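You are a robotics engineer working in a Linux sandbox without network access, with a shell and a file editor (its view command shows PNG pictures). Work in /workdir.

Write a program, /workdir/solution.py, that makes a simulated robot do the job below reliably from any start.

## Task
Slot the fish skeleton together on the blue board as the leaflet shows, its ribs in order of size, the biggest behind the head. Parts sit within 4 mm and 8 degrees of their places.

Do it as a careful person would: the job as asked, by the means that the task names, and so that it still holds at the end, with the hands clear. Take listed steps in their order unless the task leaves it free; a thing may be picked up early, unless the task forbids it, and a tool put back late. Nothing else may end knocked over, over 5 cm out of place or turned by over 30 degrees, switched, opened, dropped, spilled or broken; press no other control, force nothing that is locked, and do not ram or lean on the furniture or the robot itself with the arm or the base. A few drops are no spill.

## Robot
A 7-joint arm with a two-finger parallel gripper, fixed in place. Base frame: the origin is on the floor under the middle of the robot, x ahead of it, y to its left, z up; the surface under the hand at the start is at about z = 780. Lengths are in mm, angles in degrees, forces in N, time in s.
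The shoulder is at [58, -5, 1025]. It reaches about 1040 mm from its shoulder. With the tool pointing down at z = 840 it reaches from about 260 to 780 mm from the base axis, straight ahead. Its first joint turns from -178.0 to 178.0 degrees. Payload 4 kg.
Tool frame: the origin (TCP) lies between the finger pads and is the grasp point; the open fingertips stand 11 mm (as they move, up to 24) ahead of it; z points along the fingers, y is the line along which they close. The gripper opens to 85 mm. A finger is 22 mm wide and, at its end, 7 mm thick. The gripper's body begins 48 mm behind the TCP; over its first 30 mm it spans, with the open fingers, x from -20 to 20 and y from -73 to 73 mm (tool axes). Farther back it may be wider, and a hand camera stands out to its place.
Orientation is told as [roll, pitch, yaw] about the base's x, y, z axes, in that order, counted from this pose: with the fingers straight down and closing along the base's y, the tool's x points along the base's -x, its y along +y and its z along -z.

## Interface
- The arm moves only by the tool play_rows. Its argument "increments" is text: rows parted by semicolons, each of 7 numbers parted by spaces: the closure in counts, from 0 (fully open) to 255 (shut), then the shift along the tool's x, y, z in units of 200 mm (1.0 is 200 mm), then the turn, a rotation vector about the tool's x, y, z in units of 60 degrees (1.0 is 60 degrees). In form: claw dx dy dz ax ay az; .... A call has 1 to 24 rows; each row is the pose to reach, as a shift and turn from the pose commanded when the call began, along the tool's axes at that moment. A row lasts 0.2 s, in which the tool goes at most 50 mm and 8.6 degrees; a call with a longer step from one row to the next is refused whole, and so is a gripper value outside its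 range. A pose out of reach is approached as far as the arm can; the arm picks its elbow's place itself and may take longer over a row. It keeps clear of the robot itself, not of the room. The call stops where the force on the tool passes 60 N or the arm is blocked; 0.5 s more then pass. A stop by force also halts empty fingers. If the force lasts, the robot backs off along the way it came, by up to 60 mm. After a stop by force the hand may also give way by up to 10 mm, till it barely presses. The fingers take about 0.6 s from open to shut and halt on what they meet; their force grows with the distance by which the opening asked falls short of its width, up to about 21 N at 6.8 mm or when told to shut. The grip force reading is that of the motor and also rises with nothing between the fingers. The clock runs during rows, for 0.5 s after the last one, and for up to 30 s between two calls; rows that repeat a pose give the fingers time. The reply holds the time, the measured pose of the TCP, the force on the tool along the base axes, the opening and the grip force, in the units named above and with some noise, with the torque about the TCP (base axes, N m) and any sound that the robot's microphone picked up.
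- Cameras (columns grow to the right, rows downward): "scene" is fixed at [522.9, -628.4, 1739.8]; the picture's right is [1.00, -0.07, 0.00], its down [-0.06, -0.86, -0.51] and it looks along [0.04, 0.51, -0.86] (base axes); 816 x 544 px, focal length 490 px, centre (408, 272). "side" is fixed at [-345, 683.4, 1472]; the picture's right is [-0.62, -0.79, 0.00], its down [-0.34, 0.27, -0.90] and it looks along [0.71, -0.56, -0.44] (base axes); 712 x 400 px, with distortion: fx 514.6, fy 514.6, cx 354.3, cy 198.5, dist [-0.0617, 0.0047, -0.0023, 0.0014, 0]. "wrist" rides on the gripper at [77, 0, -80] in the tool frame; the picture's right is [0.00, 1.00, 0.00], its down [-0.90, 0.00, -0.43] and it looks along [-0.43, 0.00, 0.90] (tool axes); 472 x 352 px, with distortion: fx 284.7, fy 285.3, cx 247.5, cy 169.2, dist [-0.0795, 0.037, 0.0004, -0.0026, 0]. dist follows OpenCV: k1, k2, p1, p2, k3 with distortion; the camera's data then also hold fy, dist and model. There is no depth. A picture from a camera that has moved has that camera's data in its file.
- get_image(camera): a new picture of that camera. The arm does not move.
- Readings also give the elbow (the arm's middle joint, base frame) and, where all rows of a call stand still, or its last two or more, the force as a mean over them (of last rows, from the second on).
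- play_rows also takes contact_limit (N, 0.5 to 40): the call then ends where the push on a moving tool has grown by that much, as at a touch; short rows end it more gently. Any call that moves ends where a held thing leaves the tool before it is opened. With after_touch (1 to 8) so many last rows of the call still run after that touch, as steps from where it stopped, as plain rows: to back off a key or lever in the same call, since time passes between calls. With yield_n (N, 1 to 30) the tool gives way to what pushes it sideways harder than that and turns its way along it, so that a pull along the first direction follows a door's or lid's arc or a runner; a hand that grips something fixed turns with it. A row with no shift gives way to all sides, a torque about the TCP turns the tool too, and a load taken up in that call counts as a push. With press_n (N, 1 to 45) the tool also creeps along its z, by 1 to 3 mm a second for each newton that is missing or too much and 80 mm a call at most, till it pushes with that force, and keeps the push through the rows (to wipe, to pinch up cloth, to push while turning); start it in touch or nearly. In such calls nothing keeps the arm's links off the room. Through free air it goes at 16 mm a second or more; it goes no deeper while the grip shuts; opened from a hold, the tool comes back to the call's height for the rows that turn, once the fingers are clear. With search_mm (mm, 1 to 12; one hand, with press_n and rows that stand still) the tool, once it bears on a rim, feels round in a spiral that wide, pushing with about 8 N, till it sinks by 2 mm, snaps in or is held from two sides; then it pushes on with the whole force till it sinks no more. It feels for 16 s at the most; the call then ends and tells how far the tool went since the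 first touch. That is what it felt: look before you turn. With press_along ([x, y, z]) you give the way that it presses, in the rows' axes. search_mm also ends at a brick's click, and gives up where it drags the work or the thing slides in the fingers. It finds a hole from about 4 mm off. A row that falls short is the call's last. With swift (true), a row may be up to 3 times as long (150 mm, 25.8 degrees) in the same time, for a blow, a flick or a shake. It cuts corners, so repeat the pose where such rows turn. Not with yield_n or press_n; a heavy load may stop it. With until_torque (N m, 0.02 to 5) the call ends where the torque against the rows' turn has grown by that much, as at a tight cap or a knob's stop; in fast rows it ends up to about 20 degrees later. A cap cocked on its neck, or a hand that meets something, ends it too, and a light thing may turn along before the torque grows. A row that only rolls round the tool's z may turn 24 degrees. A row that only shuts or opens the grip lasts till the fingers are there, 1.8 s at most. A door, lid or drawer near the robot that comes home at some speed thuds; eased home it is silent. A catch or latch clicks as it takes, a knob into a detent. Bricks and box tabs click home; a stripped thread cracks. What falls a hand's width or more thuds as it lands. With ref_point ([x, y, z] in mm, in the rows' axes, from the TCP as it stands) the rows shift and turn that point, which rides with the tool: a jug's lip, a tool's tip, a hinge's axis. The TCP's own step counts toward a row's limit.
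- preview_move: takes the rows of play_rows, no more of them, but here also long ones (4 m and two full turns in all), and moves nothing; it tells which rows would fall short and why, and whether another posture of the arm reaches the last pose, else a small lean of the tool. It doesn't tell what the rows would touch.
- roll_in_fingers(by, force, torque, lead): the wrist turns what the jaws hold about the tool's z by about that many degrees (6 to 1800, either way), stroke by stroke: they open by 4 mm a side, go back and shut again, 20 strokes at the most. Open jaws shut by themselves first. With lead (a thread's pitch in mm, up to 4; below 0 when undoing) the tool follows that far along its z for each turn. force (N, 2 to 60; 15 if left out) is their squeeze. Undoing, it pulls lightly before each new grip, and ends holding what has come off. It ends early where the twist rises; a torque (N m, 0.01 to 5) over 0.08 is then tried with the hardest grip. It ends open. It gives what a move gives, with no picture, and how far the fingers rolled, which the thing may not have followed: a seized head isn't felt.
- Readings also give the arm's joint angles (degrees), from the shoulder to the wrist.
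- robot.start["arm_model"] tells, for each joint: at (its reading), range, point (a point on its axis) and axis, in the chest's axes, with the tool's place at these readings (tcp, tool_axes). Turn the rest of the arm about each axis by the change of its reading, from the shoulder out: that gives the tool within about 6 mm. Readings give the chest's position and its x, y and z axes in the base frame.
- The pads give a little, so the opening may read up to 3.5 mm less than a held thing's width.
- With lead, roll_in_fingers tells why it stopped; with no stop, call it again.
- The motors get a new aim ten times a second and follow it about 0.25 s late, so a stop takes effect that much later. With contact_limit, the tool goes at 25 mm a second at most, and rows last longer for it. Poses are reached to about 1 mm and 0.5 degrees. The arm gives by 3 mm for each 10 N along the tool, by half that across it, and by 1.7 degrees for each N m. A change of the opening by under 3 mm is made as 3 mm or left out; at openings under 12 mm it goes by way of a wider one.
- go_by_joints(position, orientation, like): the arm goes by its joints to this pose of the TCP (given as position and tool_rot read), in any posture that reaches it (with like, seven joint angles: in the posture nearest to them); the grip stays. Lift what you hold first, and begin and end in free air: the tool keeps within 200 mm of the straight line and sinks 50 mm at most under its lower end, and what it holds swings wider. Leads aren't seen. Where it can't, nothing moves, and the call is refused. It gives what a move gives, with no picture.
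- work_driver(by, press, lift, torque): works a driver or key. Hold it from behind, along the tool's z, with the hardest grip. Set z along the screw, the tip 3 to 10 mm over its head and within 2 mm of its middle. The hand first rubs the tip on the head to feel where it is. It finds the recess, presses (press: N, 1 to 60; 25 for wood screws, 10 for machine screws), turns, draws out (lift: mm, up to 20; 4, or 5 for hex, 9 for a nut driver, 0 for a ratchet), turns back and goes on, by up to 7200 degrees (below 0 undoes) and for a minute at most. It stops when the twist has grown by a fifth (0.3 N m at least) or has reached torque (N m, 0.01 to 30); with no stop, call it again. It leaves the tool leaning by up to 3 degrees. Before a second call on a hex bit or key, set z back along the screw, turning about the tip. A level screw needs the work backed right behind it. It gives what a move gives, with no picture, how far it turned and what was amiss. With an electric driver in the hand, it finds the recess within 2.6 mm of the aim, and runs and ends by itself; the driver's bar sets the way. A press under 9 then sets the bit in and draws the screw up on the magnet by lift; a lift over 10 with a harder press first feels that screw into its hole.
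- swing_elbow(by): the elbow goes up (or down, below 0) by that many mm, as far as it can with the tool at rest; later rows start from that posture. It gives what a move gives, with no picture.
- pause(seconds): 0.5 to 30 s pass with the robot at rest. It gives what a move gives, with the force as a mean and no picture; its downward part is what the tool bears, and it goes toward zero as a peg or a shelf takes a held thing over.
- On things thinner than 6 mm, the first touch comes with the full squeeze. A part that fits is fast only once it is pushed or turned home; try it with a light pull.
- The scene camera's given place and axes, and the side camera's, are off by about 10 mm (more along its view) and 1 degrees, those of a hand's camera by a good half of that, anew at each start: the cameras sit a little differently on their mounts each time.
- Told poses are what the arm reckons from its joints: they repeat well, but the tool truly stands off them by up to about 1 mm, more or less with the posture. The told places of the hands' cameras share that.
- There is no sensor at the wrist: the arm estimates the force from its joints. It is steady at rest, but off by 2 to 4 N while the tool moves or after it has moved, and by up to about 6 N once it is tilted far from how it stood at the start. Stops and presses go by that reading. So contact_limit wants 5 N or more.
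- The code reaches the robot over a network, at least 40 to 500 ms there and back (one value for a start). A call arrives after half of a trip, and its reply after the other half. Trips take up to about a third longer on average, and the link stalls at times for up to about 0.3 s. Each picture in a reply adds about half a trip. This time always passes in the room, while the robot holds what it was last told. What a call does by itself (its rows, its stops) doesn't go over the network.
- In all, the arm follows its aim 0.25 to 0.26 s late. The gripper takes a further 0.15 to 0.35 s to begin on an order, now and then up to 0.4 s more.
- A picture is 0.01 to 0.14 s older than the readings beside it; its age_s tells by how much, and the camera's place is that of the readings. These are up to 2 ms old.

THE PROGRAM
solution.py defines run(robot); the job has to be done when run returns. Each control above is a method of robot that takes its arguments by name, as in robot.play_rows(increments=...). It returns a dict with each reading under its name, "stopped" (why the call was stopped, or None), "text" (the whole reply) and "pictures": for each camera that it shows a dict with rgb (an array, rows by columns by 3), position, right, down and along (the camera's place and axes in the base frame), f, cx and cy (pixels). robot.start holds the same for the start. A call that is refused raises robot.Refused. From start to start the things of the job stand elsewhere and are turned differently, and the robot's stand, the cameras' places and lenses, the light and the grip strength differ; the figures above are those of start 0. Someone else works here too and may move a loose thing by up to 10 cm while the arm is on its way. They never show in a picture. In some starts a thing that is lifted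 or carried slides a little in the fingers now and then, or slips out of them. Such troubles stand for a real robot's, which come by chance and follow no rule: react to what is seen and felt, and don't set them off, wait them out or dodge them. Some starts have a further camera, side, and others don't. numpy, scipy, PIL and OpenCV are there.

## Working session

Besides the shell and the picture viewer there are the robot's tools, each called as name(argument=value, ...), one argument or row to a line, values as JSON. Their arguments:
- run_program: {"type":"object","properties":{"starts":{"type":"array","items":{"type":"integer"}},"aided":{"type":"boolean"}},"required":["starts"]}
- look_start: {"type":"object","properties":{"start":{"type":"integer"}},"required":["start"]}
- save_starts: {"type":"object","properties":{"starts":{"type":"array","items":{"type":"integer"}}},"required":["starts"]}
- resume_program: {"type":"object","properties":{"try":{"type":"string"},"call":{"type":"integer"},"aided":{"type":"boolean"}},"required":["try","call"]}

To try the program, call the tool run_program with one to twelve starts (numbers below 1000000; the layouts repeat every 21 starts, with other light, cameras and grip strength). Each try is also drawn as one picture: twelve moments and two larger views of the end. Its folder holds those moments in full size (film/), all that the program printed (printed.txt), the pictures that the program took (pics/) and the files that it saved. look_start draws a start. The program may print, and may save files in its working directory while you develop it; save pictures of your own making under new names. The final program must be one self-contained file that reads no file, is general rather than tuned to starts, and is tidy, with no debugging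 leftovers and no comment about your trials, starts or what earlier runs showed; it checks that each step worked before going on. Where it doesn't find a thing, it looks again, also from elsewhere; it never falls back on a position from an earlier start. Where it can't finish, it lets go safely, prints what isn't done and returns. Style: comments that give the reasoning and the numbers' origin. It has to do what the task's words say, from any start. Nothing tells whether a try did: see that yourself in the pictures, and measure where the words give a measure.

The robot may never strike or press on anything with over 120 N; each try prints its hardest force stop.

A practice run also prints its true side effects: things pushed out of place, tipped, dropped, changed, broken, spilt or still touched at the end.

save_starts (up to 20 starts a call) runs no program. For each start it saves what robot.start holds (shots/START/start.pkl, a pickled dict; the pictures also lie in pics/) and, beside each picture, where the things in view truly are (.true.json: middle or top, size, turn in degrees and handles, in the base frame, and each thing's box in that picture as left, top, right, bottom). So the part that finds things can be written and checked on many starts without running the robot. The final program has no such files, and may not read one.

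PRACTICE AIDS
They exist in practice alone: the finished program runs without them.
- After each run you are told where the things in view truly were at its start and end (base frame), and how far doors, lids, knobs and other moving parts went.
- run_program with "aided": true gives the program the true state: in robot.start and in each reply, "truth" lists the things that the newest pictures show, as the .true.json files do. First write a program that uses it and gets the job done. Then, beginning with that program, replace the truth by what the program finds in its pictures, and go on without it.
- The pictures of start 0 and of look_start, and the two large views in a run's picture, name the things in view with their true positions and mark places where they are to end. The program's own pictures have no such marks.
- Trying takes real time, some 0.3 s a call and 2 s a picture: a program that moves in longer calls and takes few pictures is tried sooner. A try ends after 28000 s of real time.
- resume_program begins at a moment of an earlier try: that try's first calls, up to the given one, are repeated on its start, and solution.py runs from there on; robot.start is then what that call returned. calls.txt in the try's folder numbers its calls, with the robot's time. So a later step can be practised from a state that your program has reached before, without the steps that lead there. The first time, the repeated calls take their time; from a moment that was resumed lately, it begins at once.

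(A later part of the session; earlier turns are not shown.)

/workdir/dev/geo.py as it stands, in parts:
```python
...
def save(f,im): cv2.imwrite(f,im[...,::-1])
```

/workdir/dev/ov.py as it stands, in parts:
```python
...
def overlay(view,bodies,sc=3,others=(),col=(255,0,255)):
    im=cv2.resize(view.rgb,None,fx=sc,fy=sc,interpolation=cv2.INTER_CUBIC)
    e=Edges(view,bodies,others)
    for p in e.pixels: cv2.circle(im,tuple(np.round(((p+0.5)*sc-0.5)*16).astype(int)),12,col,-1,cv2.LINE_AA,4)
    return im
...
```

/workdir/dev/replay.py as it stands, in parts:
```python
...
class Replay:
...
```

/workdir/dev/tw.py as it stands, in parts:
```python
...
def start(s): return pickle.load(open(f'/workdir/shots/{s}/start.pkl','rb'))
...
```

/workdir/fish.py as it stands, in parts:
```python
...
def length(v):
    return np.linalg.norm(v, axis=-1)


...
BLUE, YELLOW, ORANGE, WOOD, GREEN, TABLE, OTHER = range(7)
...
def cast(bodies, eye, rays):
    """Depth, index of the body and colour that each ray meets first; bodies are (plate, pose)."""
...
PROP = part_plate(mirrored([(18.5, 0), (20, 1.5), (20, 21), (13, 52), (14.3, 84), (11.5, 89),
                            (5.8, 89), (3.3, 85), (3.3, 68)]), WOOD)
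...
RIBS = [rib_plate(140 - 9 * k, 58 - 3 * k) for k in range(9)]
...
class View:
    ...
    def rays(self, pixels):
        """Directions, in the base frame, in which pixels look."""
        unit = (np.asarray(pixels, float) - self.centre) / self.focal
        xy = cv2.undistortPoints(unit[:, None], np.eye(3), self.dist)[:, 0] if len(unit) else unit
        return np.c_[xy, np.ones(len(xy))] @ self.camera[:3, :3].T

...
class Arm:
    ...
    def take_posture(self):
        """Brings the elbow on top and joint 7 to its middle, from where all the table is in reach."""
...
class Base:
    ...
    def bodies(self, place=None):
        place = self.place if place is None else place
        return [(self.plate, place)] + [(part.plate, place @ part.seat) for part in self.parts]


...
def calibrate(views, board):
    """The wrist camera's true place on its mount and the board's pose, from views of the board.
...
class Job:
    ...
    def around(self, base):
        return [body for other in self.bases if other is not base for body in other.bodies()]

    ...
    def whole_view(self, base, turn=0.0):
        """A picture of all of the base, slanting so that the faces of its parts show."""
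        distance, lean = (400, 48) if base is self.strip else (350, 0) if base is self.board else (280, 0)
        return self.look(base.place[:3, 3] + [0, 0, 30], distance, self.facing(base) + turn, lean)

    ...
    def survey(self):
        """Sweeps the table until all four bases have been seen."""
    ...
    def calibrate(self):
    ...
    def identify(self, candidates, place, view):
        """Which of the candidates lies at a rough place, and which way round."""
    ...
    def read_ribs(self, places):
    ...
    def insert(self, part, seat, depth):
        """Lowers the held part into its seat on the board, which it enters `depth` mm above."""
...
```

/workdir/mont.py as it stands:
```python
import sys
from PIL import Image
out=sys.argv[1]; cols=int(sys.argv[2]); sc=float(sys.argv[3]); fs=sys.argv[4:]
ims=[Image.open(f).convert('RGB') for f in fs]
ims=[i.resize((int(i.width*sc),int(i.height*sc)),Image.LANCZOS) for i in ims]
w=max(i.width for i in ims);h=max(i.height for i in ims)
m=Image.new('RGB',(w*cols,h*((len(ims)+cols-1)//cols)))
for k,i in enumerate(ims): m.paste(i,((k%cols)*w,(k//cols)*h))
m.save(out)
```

```bash
cd /workdir; cat dev/replay.py dev/ov.py dev/geo.py dev/tw.py dev/reach.py; cat runs/015_start19/calls.txt | sed -n '100,112p' | cut -c1-150; ls runs/015_start19/pics | tail -12
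```

```text
import sys; sys.path.insert(0,'/workdir'); sys.path.insert(0,'/workdir/dev')
import pickle, numpy as np
np.set_printoptions(precision=2,suppress=True,linewidth=200)
class End(BaseException): pass
class Replay:
    Refused=type('Refused',(Exception,),{})
    def __init__(s,run):
        s.L=pickle.load(open(f'/workdir/runs/{run}/log.pkl','rb')); s.n=0
        if s.L[0][1]=='start': s.start=s.L.pop(0)[3]
        else: s.start=pickle.load(open('/workdir/shots/%s/start.pkl'%run.split('start')[1],'rb'))
    def __getattr__(s,k):
        def g(**kw):
            if s.n>=len(s.L) or s.L[s.n][1]!=k: raise End()
            s.n+=1; s.o=s.L[s.n-1][3]; return s.o
        return g
from fish import *
def overlay(view,bodies,sc=3,others=(),col=(255,0,255)):
    im=cv2.resize(view.rgb,None,fx=sc,fy=sc,interpolation=cv2.INTER_CUBIC)
    e=Edges(view,bodies,others)
    for p in e.pixels: cv2.circle(im,tuple(np.round(((p+0.5)*sc-0.5)*16).astype(int)),12,col,-1,cv2.LINE_AA,4)
    return im
def quick(v,bodies,B,others=(),wins=(4,3,2,1.5)):
    for win in wins:
        e=Edges(v,[(p,B@m) for p,m in bodies],[(p,B@m) for p,m in others],reach=win); o,w=e.peaks(np.zeros(len(e.points)),win)
        mo=lambda y:B@flat(y[0],y[1],0,y[2])@inverse(B)
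        y=least_squares(lambda y:(e.moved(mo(y))-o)*np.sqrt(w),np.zeros(3),loss='cauchy',f_scale=win/4).x; B=mo(y)@B
    return B
def planeview(v,m,ur,vr,s,outline=None):
    side=np.sign(apply(inverse(m),v.camera[:3,3])[1])*3
    U,V=np.meshgrid(np.arange(ur[0],ur[1],1/s),np.arange(vr[1],vr[0],-1/s))
    q=v.project(apply(m,np.dstack([U,U*0+side,V]))).astype(np.float32)
    im=cv2.remap(v.rgb,q[...,0],q[...,1],cv2.INTER_CUBIC)
    if outline is not None:
        cv2.polylines(im,[np.round(np.c_[outline[:,0]-ur[0],vr[1]-outline[:,1]]*s*16).astype(np.int32)],True,(255,0,255),1,cv2.LINE_AA,4)
    return im
import numpy as np, cv2, pickle
def proj(c,P):
    d=np.asarray(P,float)-c['position']; z=d@c['along']; x=d@c['right']/z; y=d@c['down']/z
    if 'dist' in c:
        k1,k2,p1,p2,k3=c['dist']; r2=x*x+y*y; g=1+r2*(k1+r2*(k2+r2*k3))
        x,y=x*g+2*p1*x*y+p2*(r2+2*x*x),y*g+p1*(r2+2*y*y)+2*p2*x*y
    return np.stack([c['f']*x+c['cx'],c.get('fy',c['f'])*y+c['cy']],-1)
def rect(c,o,u,v,ur,vr,s):
    U,V=np.meshgrid(np.arange(ur[0],ur[1],1/s),np.arange(vr[1],vr[0],-1/s))
    q=proj(c,np.asarray(o)+U[...,None]*np.asarray(u)+V[...,None]*np.asarray(v)).astype(np.float32)
    return cv2.remap(c['rgb'],q[...,0],q[...,1],cv2.INTER_CUBIC)
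def grid(im,ur,vr,s,step=10):
    im=im.copy(); ov=im.copy()
    for u in range(int(np.ceil(ur[0]/step))*step,int(ur[1]),step):
        x=int(round((u-ur[0])*s)); cv2.line(ov,(x,0),(x,im.shape[0]),(255,255,255),1); cv2.putText(im,str(u),(x+2,12),0,0.4,(255,0,255),1)
    for v in range(int(np.ceil(vr[0]/step))*step,int(vr[1]),step):
        y=int(round((vr[1]-v)*s)); cv2.line(ov,(0,y),(im.shape[1],y),(255,255,255),1); cv2.putText(im,str(v),(2,y-2),0,0.4,(255,0,255),1)
    return cv2.addWeighted(im,0.75,ov,0.25,0)
def save(f,im): cv2.imwrite(f,im[...,::-1])
from fish import *
import json,glob,pickle
def things(s):
    T={}
    for f in glob.glob(f'/workdir/shots/{s%21}/pics/*.true.json'):
        for t in json.load(open(f))['things']: T[(t['name'],tuple(t['centre']))]=t
    return list(T.values())
def bases(s):
    T=things(s); out={}
    rib={int(t['size'][2]):t for t in T if t['name']=='fish rib'}
    for n,hs in ((5,(95,140,68,113,86)),(4,(122,77,131,104))):
        c=np.mean([rib[h]['centre'] for h in hs],0); yaw=rib[hs[0]]['yaw']
        out[n]=flat(c[0],c[1],798,yaw)@flat(0,32)
    t=[t for t in T if t['name']=='fish backbone'][0]
    out['strip']=flat(*t['centre'][:2],798,t['yaw'])@flat(4)
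    b=[t for t in T if t['name']=='blue display board']
    if b: out['board']=flat(*b[0]['centre'][:2],798,b[0]['yaw'])
    return out
def bodies(s):
    B=bases(s); out=[]
    for n,hs in ((5,(95,140,68,113,86)),(4,(122,77,131,104))):
        out+=[(block_plate(n),B[n]),(PROP,B[n]@flat(-45,50,-13,90)),(WEED,B[n]@flat(40,50,-13))]
        out+=[(RIBS[(140-h)//9],B[n]@flat(38*(k-(n-1)/2),-32,-13,90)) for k,h in enumerate(hs)]
    out+=[(STRIP,B['strip']),(SPINE,B['strip']@flat(z=-13))]
    if 'board' in B: out.append((BOARD,B['board']))
    return out
def start(s): return pickle.load(open(f'/workdir/shots/{s}/start.pkl','rb'))
STARTS=list(range(24))+[31,42,43,52]
import sys; sys.path.insert(0,'/workdir'); sys.path.insert(0,'/workdir/dev')
from tw import *
class R: pass
for s in range(21):
    r=R(); r.start=start(s); arm=Arm(r)
    out=[]
    for plate,place in bodies(s):
        if plate.thick>7: continue
        x, z, beyond = {SPINE: (RIB_X[3] + 13.5, SPINE_Z, 16), PROP: (0, 74, 15), WEED: (0, 60, 12)}.get(plate, (0, plate.high[1] - 10, min(10, plate.high[1] / 2 - 26.5)))
        res=[]
        for lim in (20,30,45):
            best=(99,0)
            for along in sorted(range(-lim,lim+1,5),key=abs):
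                grip = pose((x, 0, z), (0, along, 0)) @ DOWN @ pose((0, 0, beyond - TIP))
                for across in sorted(np.arange(-16,16.1,0.5),key=abs):
                    if arm.overreach(raised(place@pose(turn=(across,0,0))@grip,13))<=0:
                        if abs(across)<best[0]: best=(abs(across),along)
                        break
            res.append(best)
        if res[0][0]>0: out.append(({SPINE:'S',PROP:'P',WEED:'W'}.get(plate,'R%d'%plate.high[1]),res))
    print(s,np.round(arm.shoulder),' '.join('%s %s'%(n,'/'.join('%.1f@%d'%x for x in r)) for n,r in out))
100 241.7 s get_image
101 243.3 s play_rows
102 248.4 s play_rows
103 250.6 s play_rows
104 252.4 s play_rows
105 254.7 s play_rows
106 259.0 s play_rows
107 259.3 s get_image
108 260.9 s play_rows
109 268.1 s play_rows
110 268.5 s get_image
111 270.6 s play_rows
112 272.9 s play_rows
143_wrist.json
143_wrist.png
146_wrist.json
146_wrist.png
150_wrist.json
150_wrist.png
153_wrist.json
153_wrist.png
157_wrist.json
157_wrist.png
160_wrist.json
160_wrist.png
```

```bash
cd /workdir; python3 - <<'E'
import json,pickle,numpy as np
for s in (0,21,42,1,22,43,10,31,52):
    st=pickle.load(open(f'shots/{s}/start.pkl','rb'))
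    m=st['arm_model']
    import glob
    f=sorted(glob.glob(f'shots/{s}/pics/*scene*.true.json'))[0]
    t=json.load(open(f))
    t=t if isinstance(t,list) else t.get('things',t)
    print(s,np.round(np.array(m['point'][1])+st['chest position'],1),[(x['name'][:6],x.get('centre',x.get('top')),x.get('yaw')) for x in t if x['name'] in('blue display board','slotted block','grooved strip')])
print(m['range'])
print(sorted(set(x['name'] for x in t)))
E
```

```text
0 [  57.5   -4.7 1024.7] [('slotte', [563.0, -455.0, 789.0], -72.0), ('blue d', [582.0, -100.0, 789.0], -90.0)]
21 [  59.9   -5.3 1024.6] [('slotte', [519.0, 271.0, 789.0], -123.0), ('blue d', [582.0, -100.0, 789.0], -90.0)]
42 [  63.    -4.5 1024.8] [('slotte', [519.0, 271.0, 789.0], -123.0)]
1 [  62.5   -4.7 1024.9] [('slotte', [512.0, 263.0, 789.0], -86.0)]
22 [  56.6   -4.1 1024.9] [('slotte', [527.0, -470.0, 789.0], -65.0), ('blue d', [582.0, -100.0, 789.0], -90.0)]
43 [  58.7   -5.3 1024.8] [('blue d', [582.0, -100.0, 789.0], -90.0), ('slotte', [527.0, -470.0, 789.0], -65.0)]
10 [  55.9   -3.5 1024.9] [('blue d', [412.0, -482.0, 789.0], -135.0), ('slotte', [607.0, -152.0, 789.0], -130.0)]
31 [  54.9   -1.1 1024.8] [('slotte', [86.0, -680.0, 789.0], -147.0)]
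52 [  58.5   -5.4 1024.8] [('slotte', [607.0, -152.0, 789.0], -130.0), ('blue d', [412.0, -482.0, 789.0], -135.0)]
[[-175.0, 175.0], [-126.0, 126.0], [-175.0, 175.0], [2.0, 145.0], [-175.0, 175.0], [-117.0, 117.0], [-175.0, 175.0]]
['blue display board', 'fish backbone', 'fish rib', 'forked prop', 'plywood seaweed', 'slotted block']
```

```bash
cd /workdir; cat > dev/low.py <<'E'
import sys; sys.path.insert(0,'/workdir/dev')
from replay import *
import fish; from fish import *
from ov import overlay
from geo import save
run=sys.argv[1]; calls=[int(a) for a in sys.argv[2:]]
r=Replay(run); ims=[]
old=Job.follow
def follow(self,base,view):
    ok=old(self,base,view)
    if r.n in calls:
        im=overlay(view,base.bodies(),2,self.around(base)); ims.append(im)
    return ok
Job.follow=follow
try: Job(r).run()
except (End,Trouble): pass
save('/tmp/low.png',np.hstack(ims))
E
python3 dev/low.py 015_start19 90 110
```

```text
(no output)
```

View /tmp/low.png

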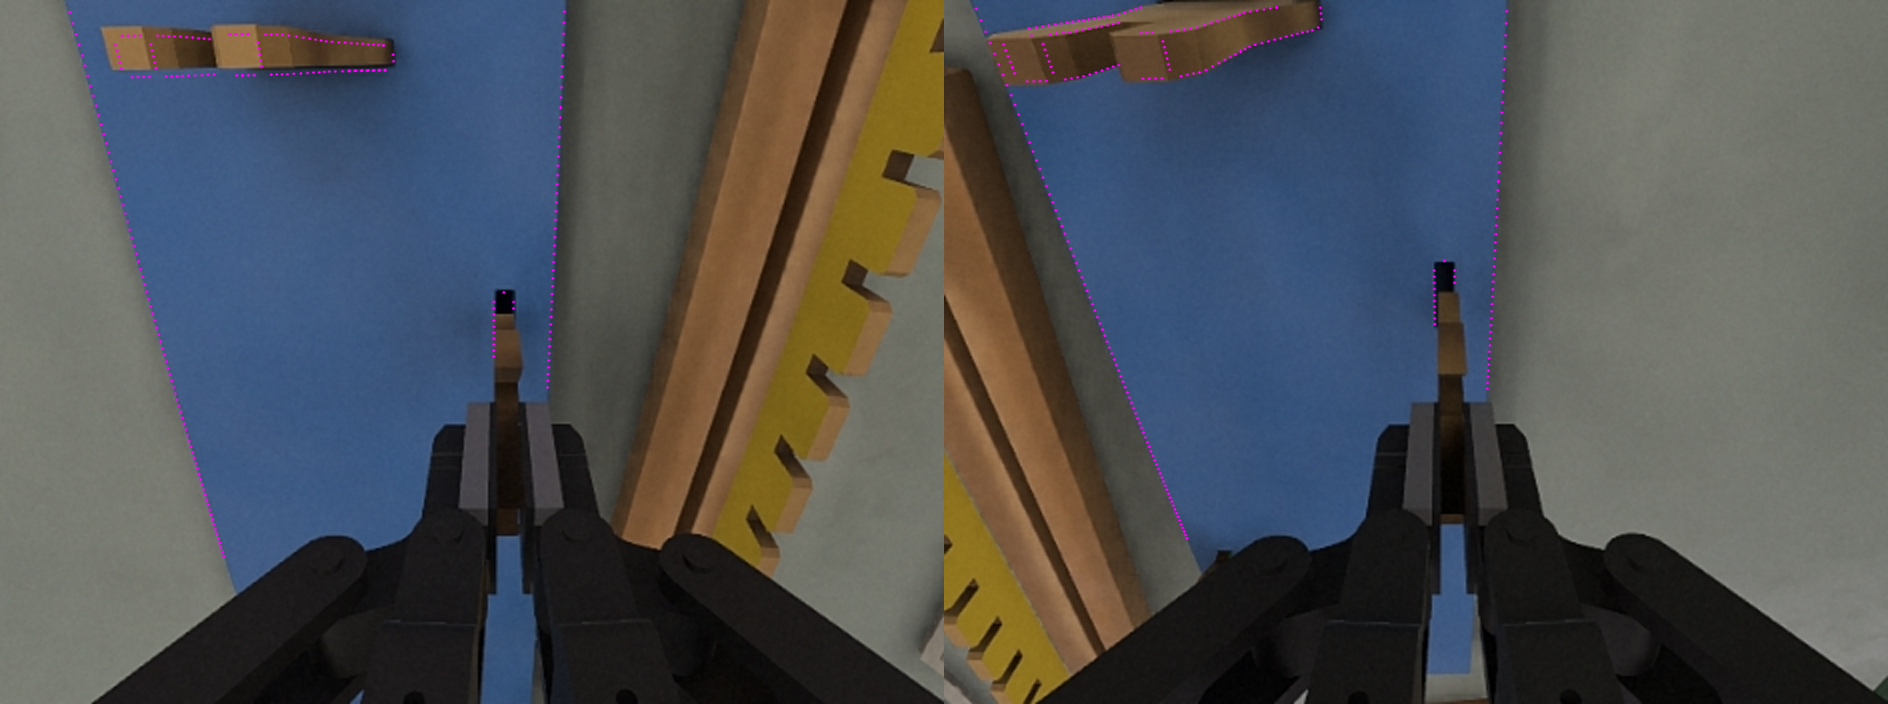

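```bash
cd /workdir; ls runs/015_start16/pics | grep png | tail -7; python3 mont.py /tmp/m.png 3 1.2 $(ls runs/015_start16/pics/*wrist.png | tail -6); python3 mont.py /tmp/m2.png 2 1.0 shots/3/pics/*scene.png shots/10/pics/*scene.png shots/19/pics/*scene.png shots/12/pics/*scene.png; grep -h "sits" runs/015_*/notes.txt | awk '{print $NF}' | sort -n | head -20 | tr '\n' ' '
```

```text
256_wrist.png
266_wrist.png
268_wrist.png
270_wrist.png
273_wrist.png
275_wrist.png
277_wrist.png
0.00 0.00 0.00 0.00 0.00 0.00 0.00 0.65 0.66 0.66 0.69 0.73 0.74 0.74 0.75 0.76 0.79 0.82 0.83 0.83 
```

View /tmp/m.png

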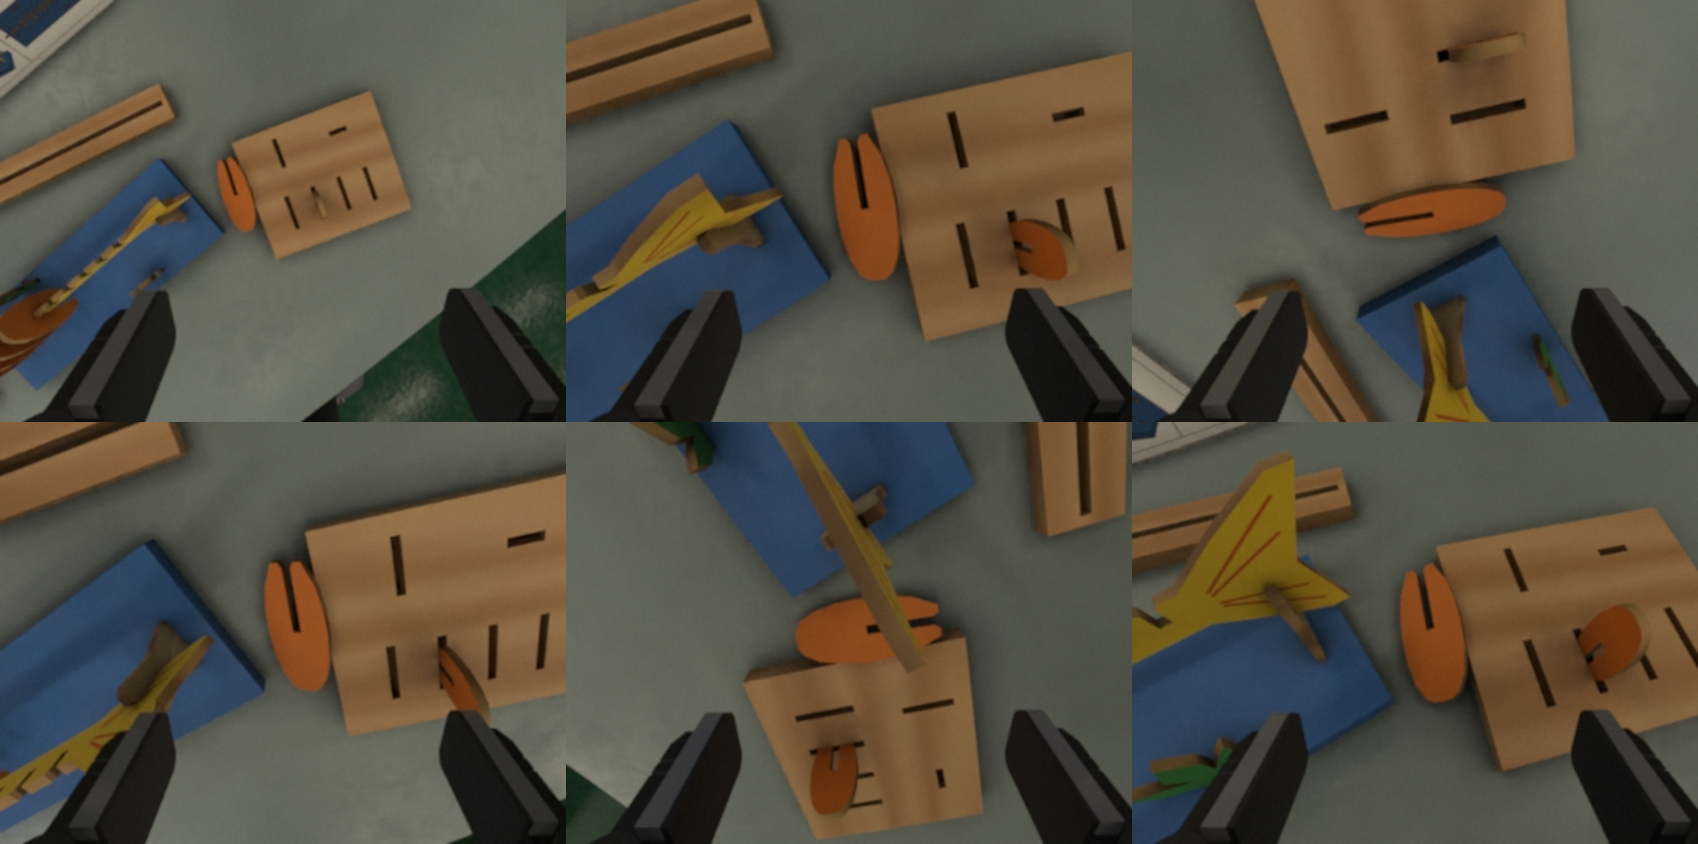

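View /tmp/m2.png

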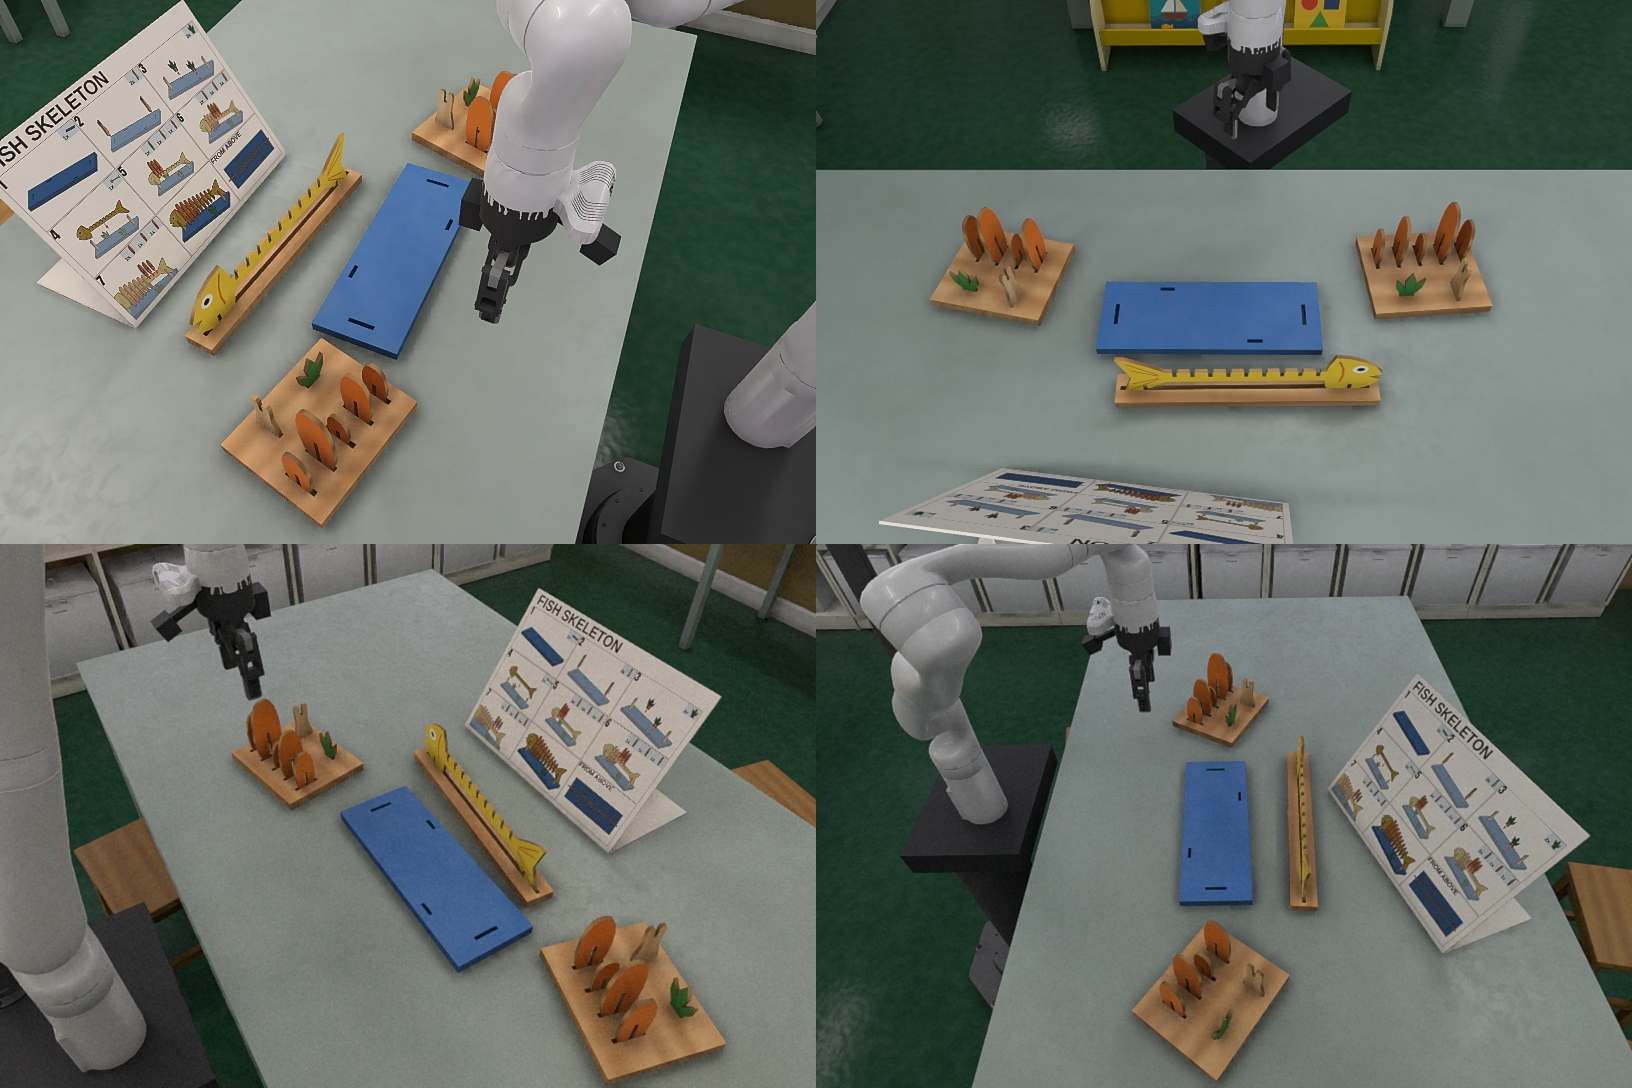

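```bash
cd /workdir; cat > dev/tint.py <<'E'
import sys; sys.path.insert(0,'/workdir/dev')
from replay import *
import fish; from fish import *
from geo import save
ims=[]
for run in sys.argv[1:]:
    r=Replay(run); V=[]
    old=Job.snap
    def snap(self):
        v=old(self); V.append(v); return v
    Job.snap=snap
    j=Job(r)
    j.arm.take_posture(); places=j.survey(); j.calibrate(); j.identify([j.strip], j.strip.place, j.whole_view(j.strip)); V.clear(); j.read_ribs(places)
    Job.snap=old
    bodies=[b for base in j.bases for b in base.bodies()]
    P,B,Rm=[],[],[]
    for v in V:
        light = np.log(cv2.GaussianBlur(v.rgb.astype(np.float32), (0, 0), 1.0) + 6)
        tint = np.dstack([light[..., 0] - light[..., 1], light[..., 1] - light[..., 2]])
        grey = (length(tint) < 0.22) & (light[..., 1] > np.log(70))
        tint-=np.median(tint[grey],0)
        px=np.mgrid[0:472,0:352].reshape(2,-1).T
        d,w,c=cast(bodies+v.hand,v.camera[:3,3],v.rays(px))
        w=w.reshape(472,352).T; c=c.reshape(472,352).T
        er=lambda m:cv2.erode(m.astype(np.uint8),np.ones((4,4)))>0
        isp=np.isin(w,[k for k,b in enumerate(bodies) if b[0] is PROP]); isb=np.isin(w,[k for k,b in enumerate(bodies) if b[0].thick>7 and b[0].face==WOOD])
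        rim=np.isin(w,[k for k,b in enumerate(bodies) if b[0] in RIBS])&(c==WOOD)
        P.append(tint[er(isp)]); B.append(tint[er(isb)&(v.colours==WOOD)]); Rm.append(tint[er(rim)])
        hue=np.degrees(np.arctan2(tint[...,1],tint[...,0]))
        if v is V[1]: ims.append(np.vstack([v.rgb,np.repeat(np.clip((hue-35)*10,0,255).astype(np.uint8)[...,None],3,2)]))
    for n,X in (('prop',P),('block',B),('rim',Rm)):
        X=np.vstack(X); hue=np.degrees(np.arctan2(X[:,1],X[:,0]))
        print(run,n,len(X),'t0',np.percentile(X[:,0],[2,20,50,80,98]),'hue',np.percentile(hue,[2,20,50,80,98]).round(0))
save('/tmp/m.png',np.hstack(ims))
E
python3 dev/tint.py 015_start7 015_start12 015_start16 015_start20
```

```text
015_start7 prop 3382 t0 [0.23 0.25 0.27 0.29 0.33] hue [42. 45. 49. 51. 54.]
015_start7 block 107665 t0 [0.28 0.3  0.33 0.35 0.37] hue [38. 42. 44. 46. 48.]
015_start7 rim 3201 t0 [0.29 0.31 0.33 0.35 0.39] hue [41. 45. 47. 50. 54.]
015_start12 prop 4054 t0 [0.23 0.26 0.27 0.29 0.34] hue [41. 44. 48. 50. 52.]
015_start12 block 120137 t0 [0.29 0.31 0.34 0.36 0.38] hue [38. 41. 43. 44. 46.]
015_start12 rim 4145 t0 [0.29 0.32 0.33 0.35 0.39] hue [41. 44. 46. 49. 53.]
015_start16 prop 4441 t0 [0.22 0.25 0.28 0.31 0.34] hue [39. 44. 49. 51. 53.]
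015_start16 block 127535 t0 [0.3  0.32 0.34 0.36 0.38] hue [39. 42. 43. 44. 47.]
015_start16 rim 4735 t0 [0.29 0.32 0.34 0.36 0.41] hue [41. 44. 47. 49. 53.]
015_start20 prop 3794 t0 [0.2  0.24 0.27 0.29 0.33] hue [42. 45. 49. 52. 54.]
015_start20 block 117747 t0 [0.27 0.29 0.32 0.34 0.37] hue [38. 43. 45. 47. 49.]
015_start20 rim 3704 t0 [0.28 0.31 0.33 0.35 0.4 ] hue [40. 43. 46. 48. 51.]
```

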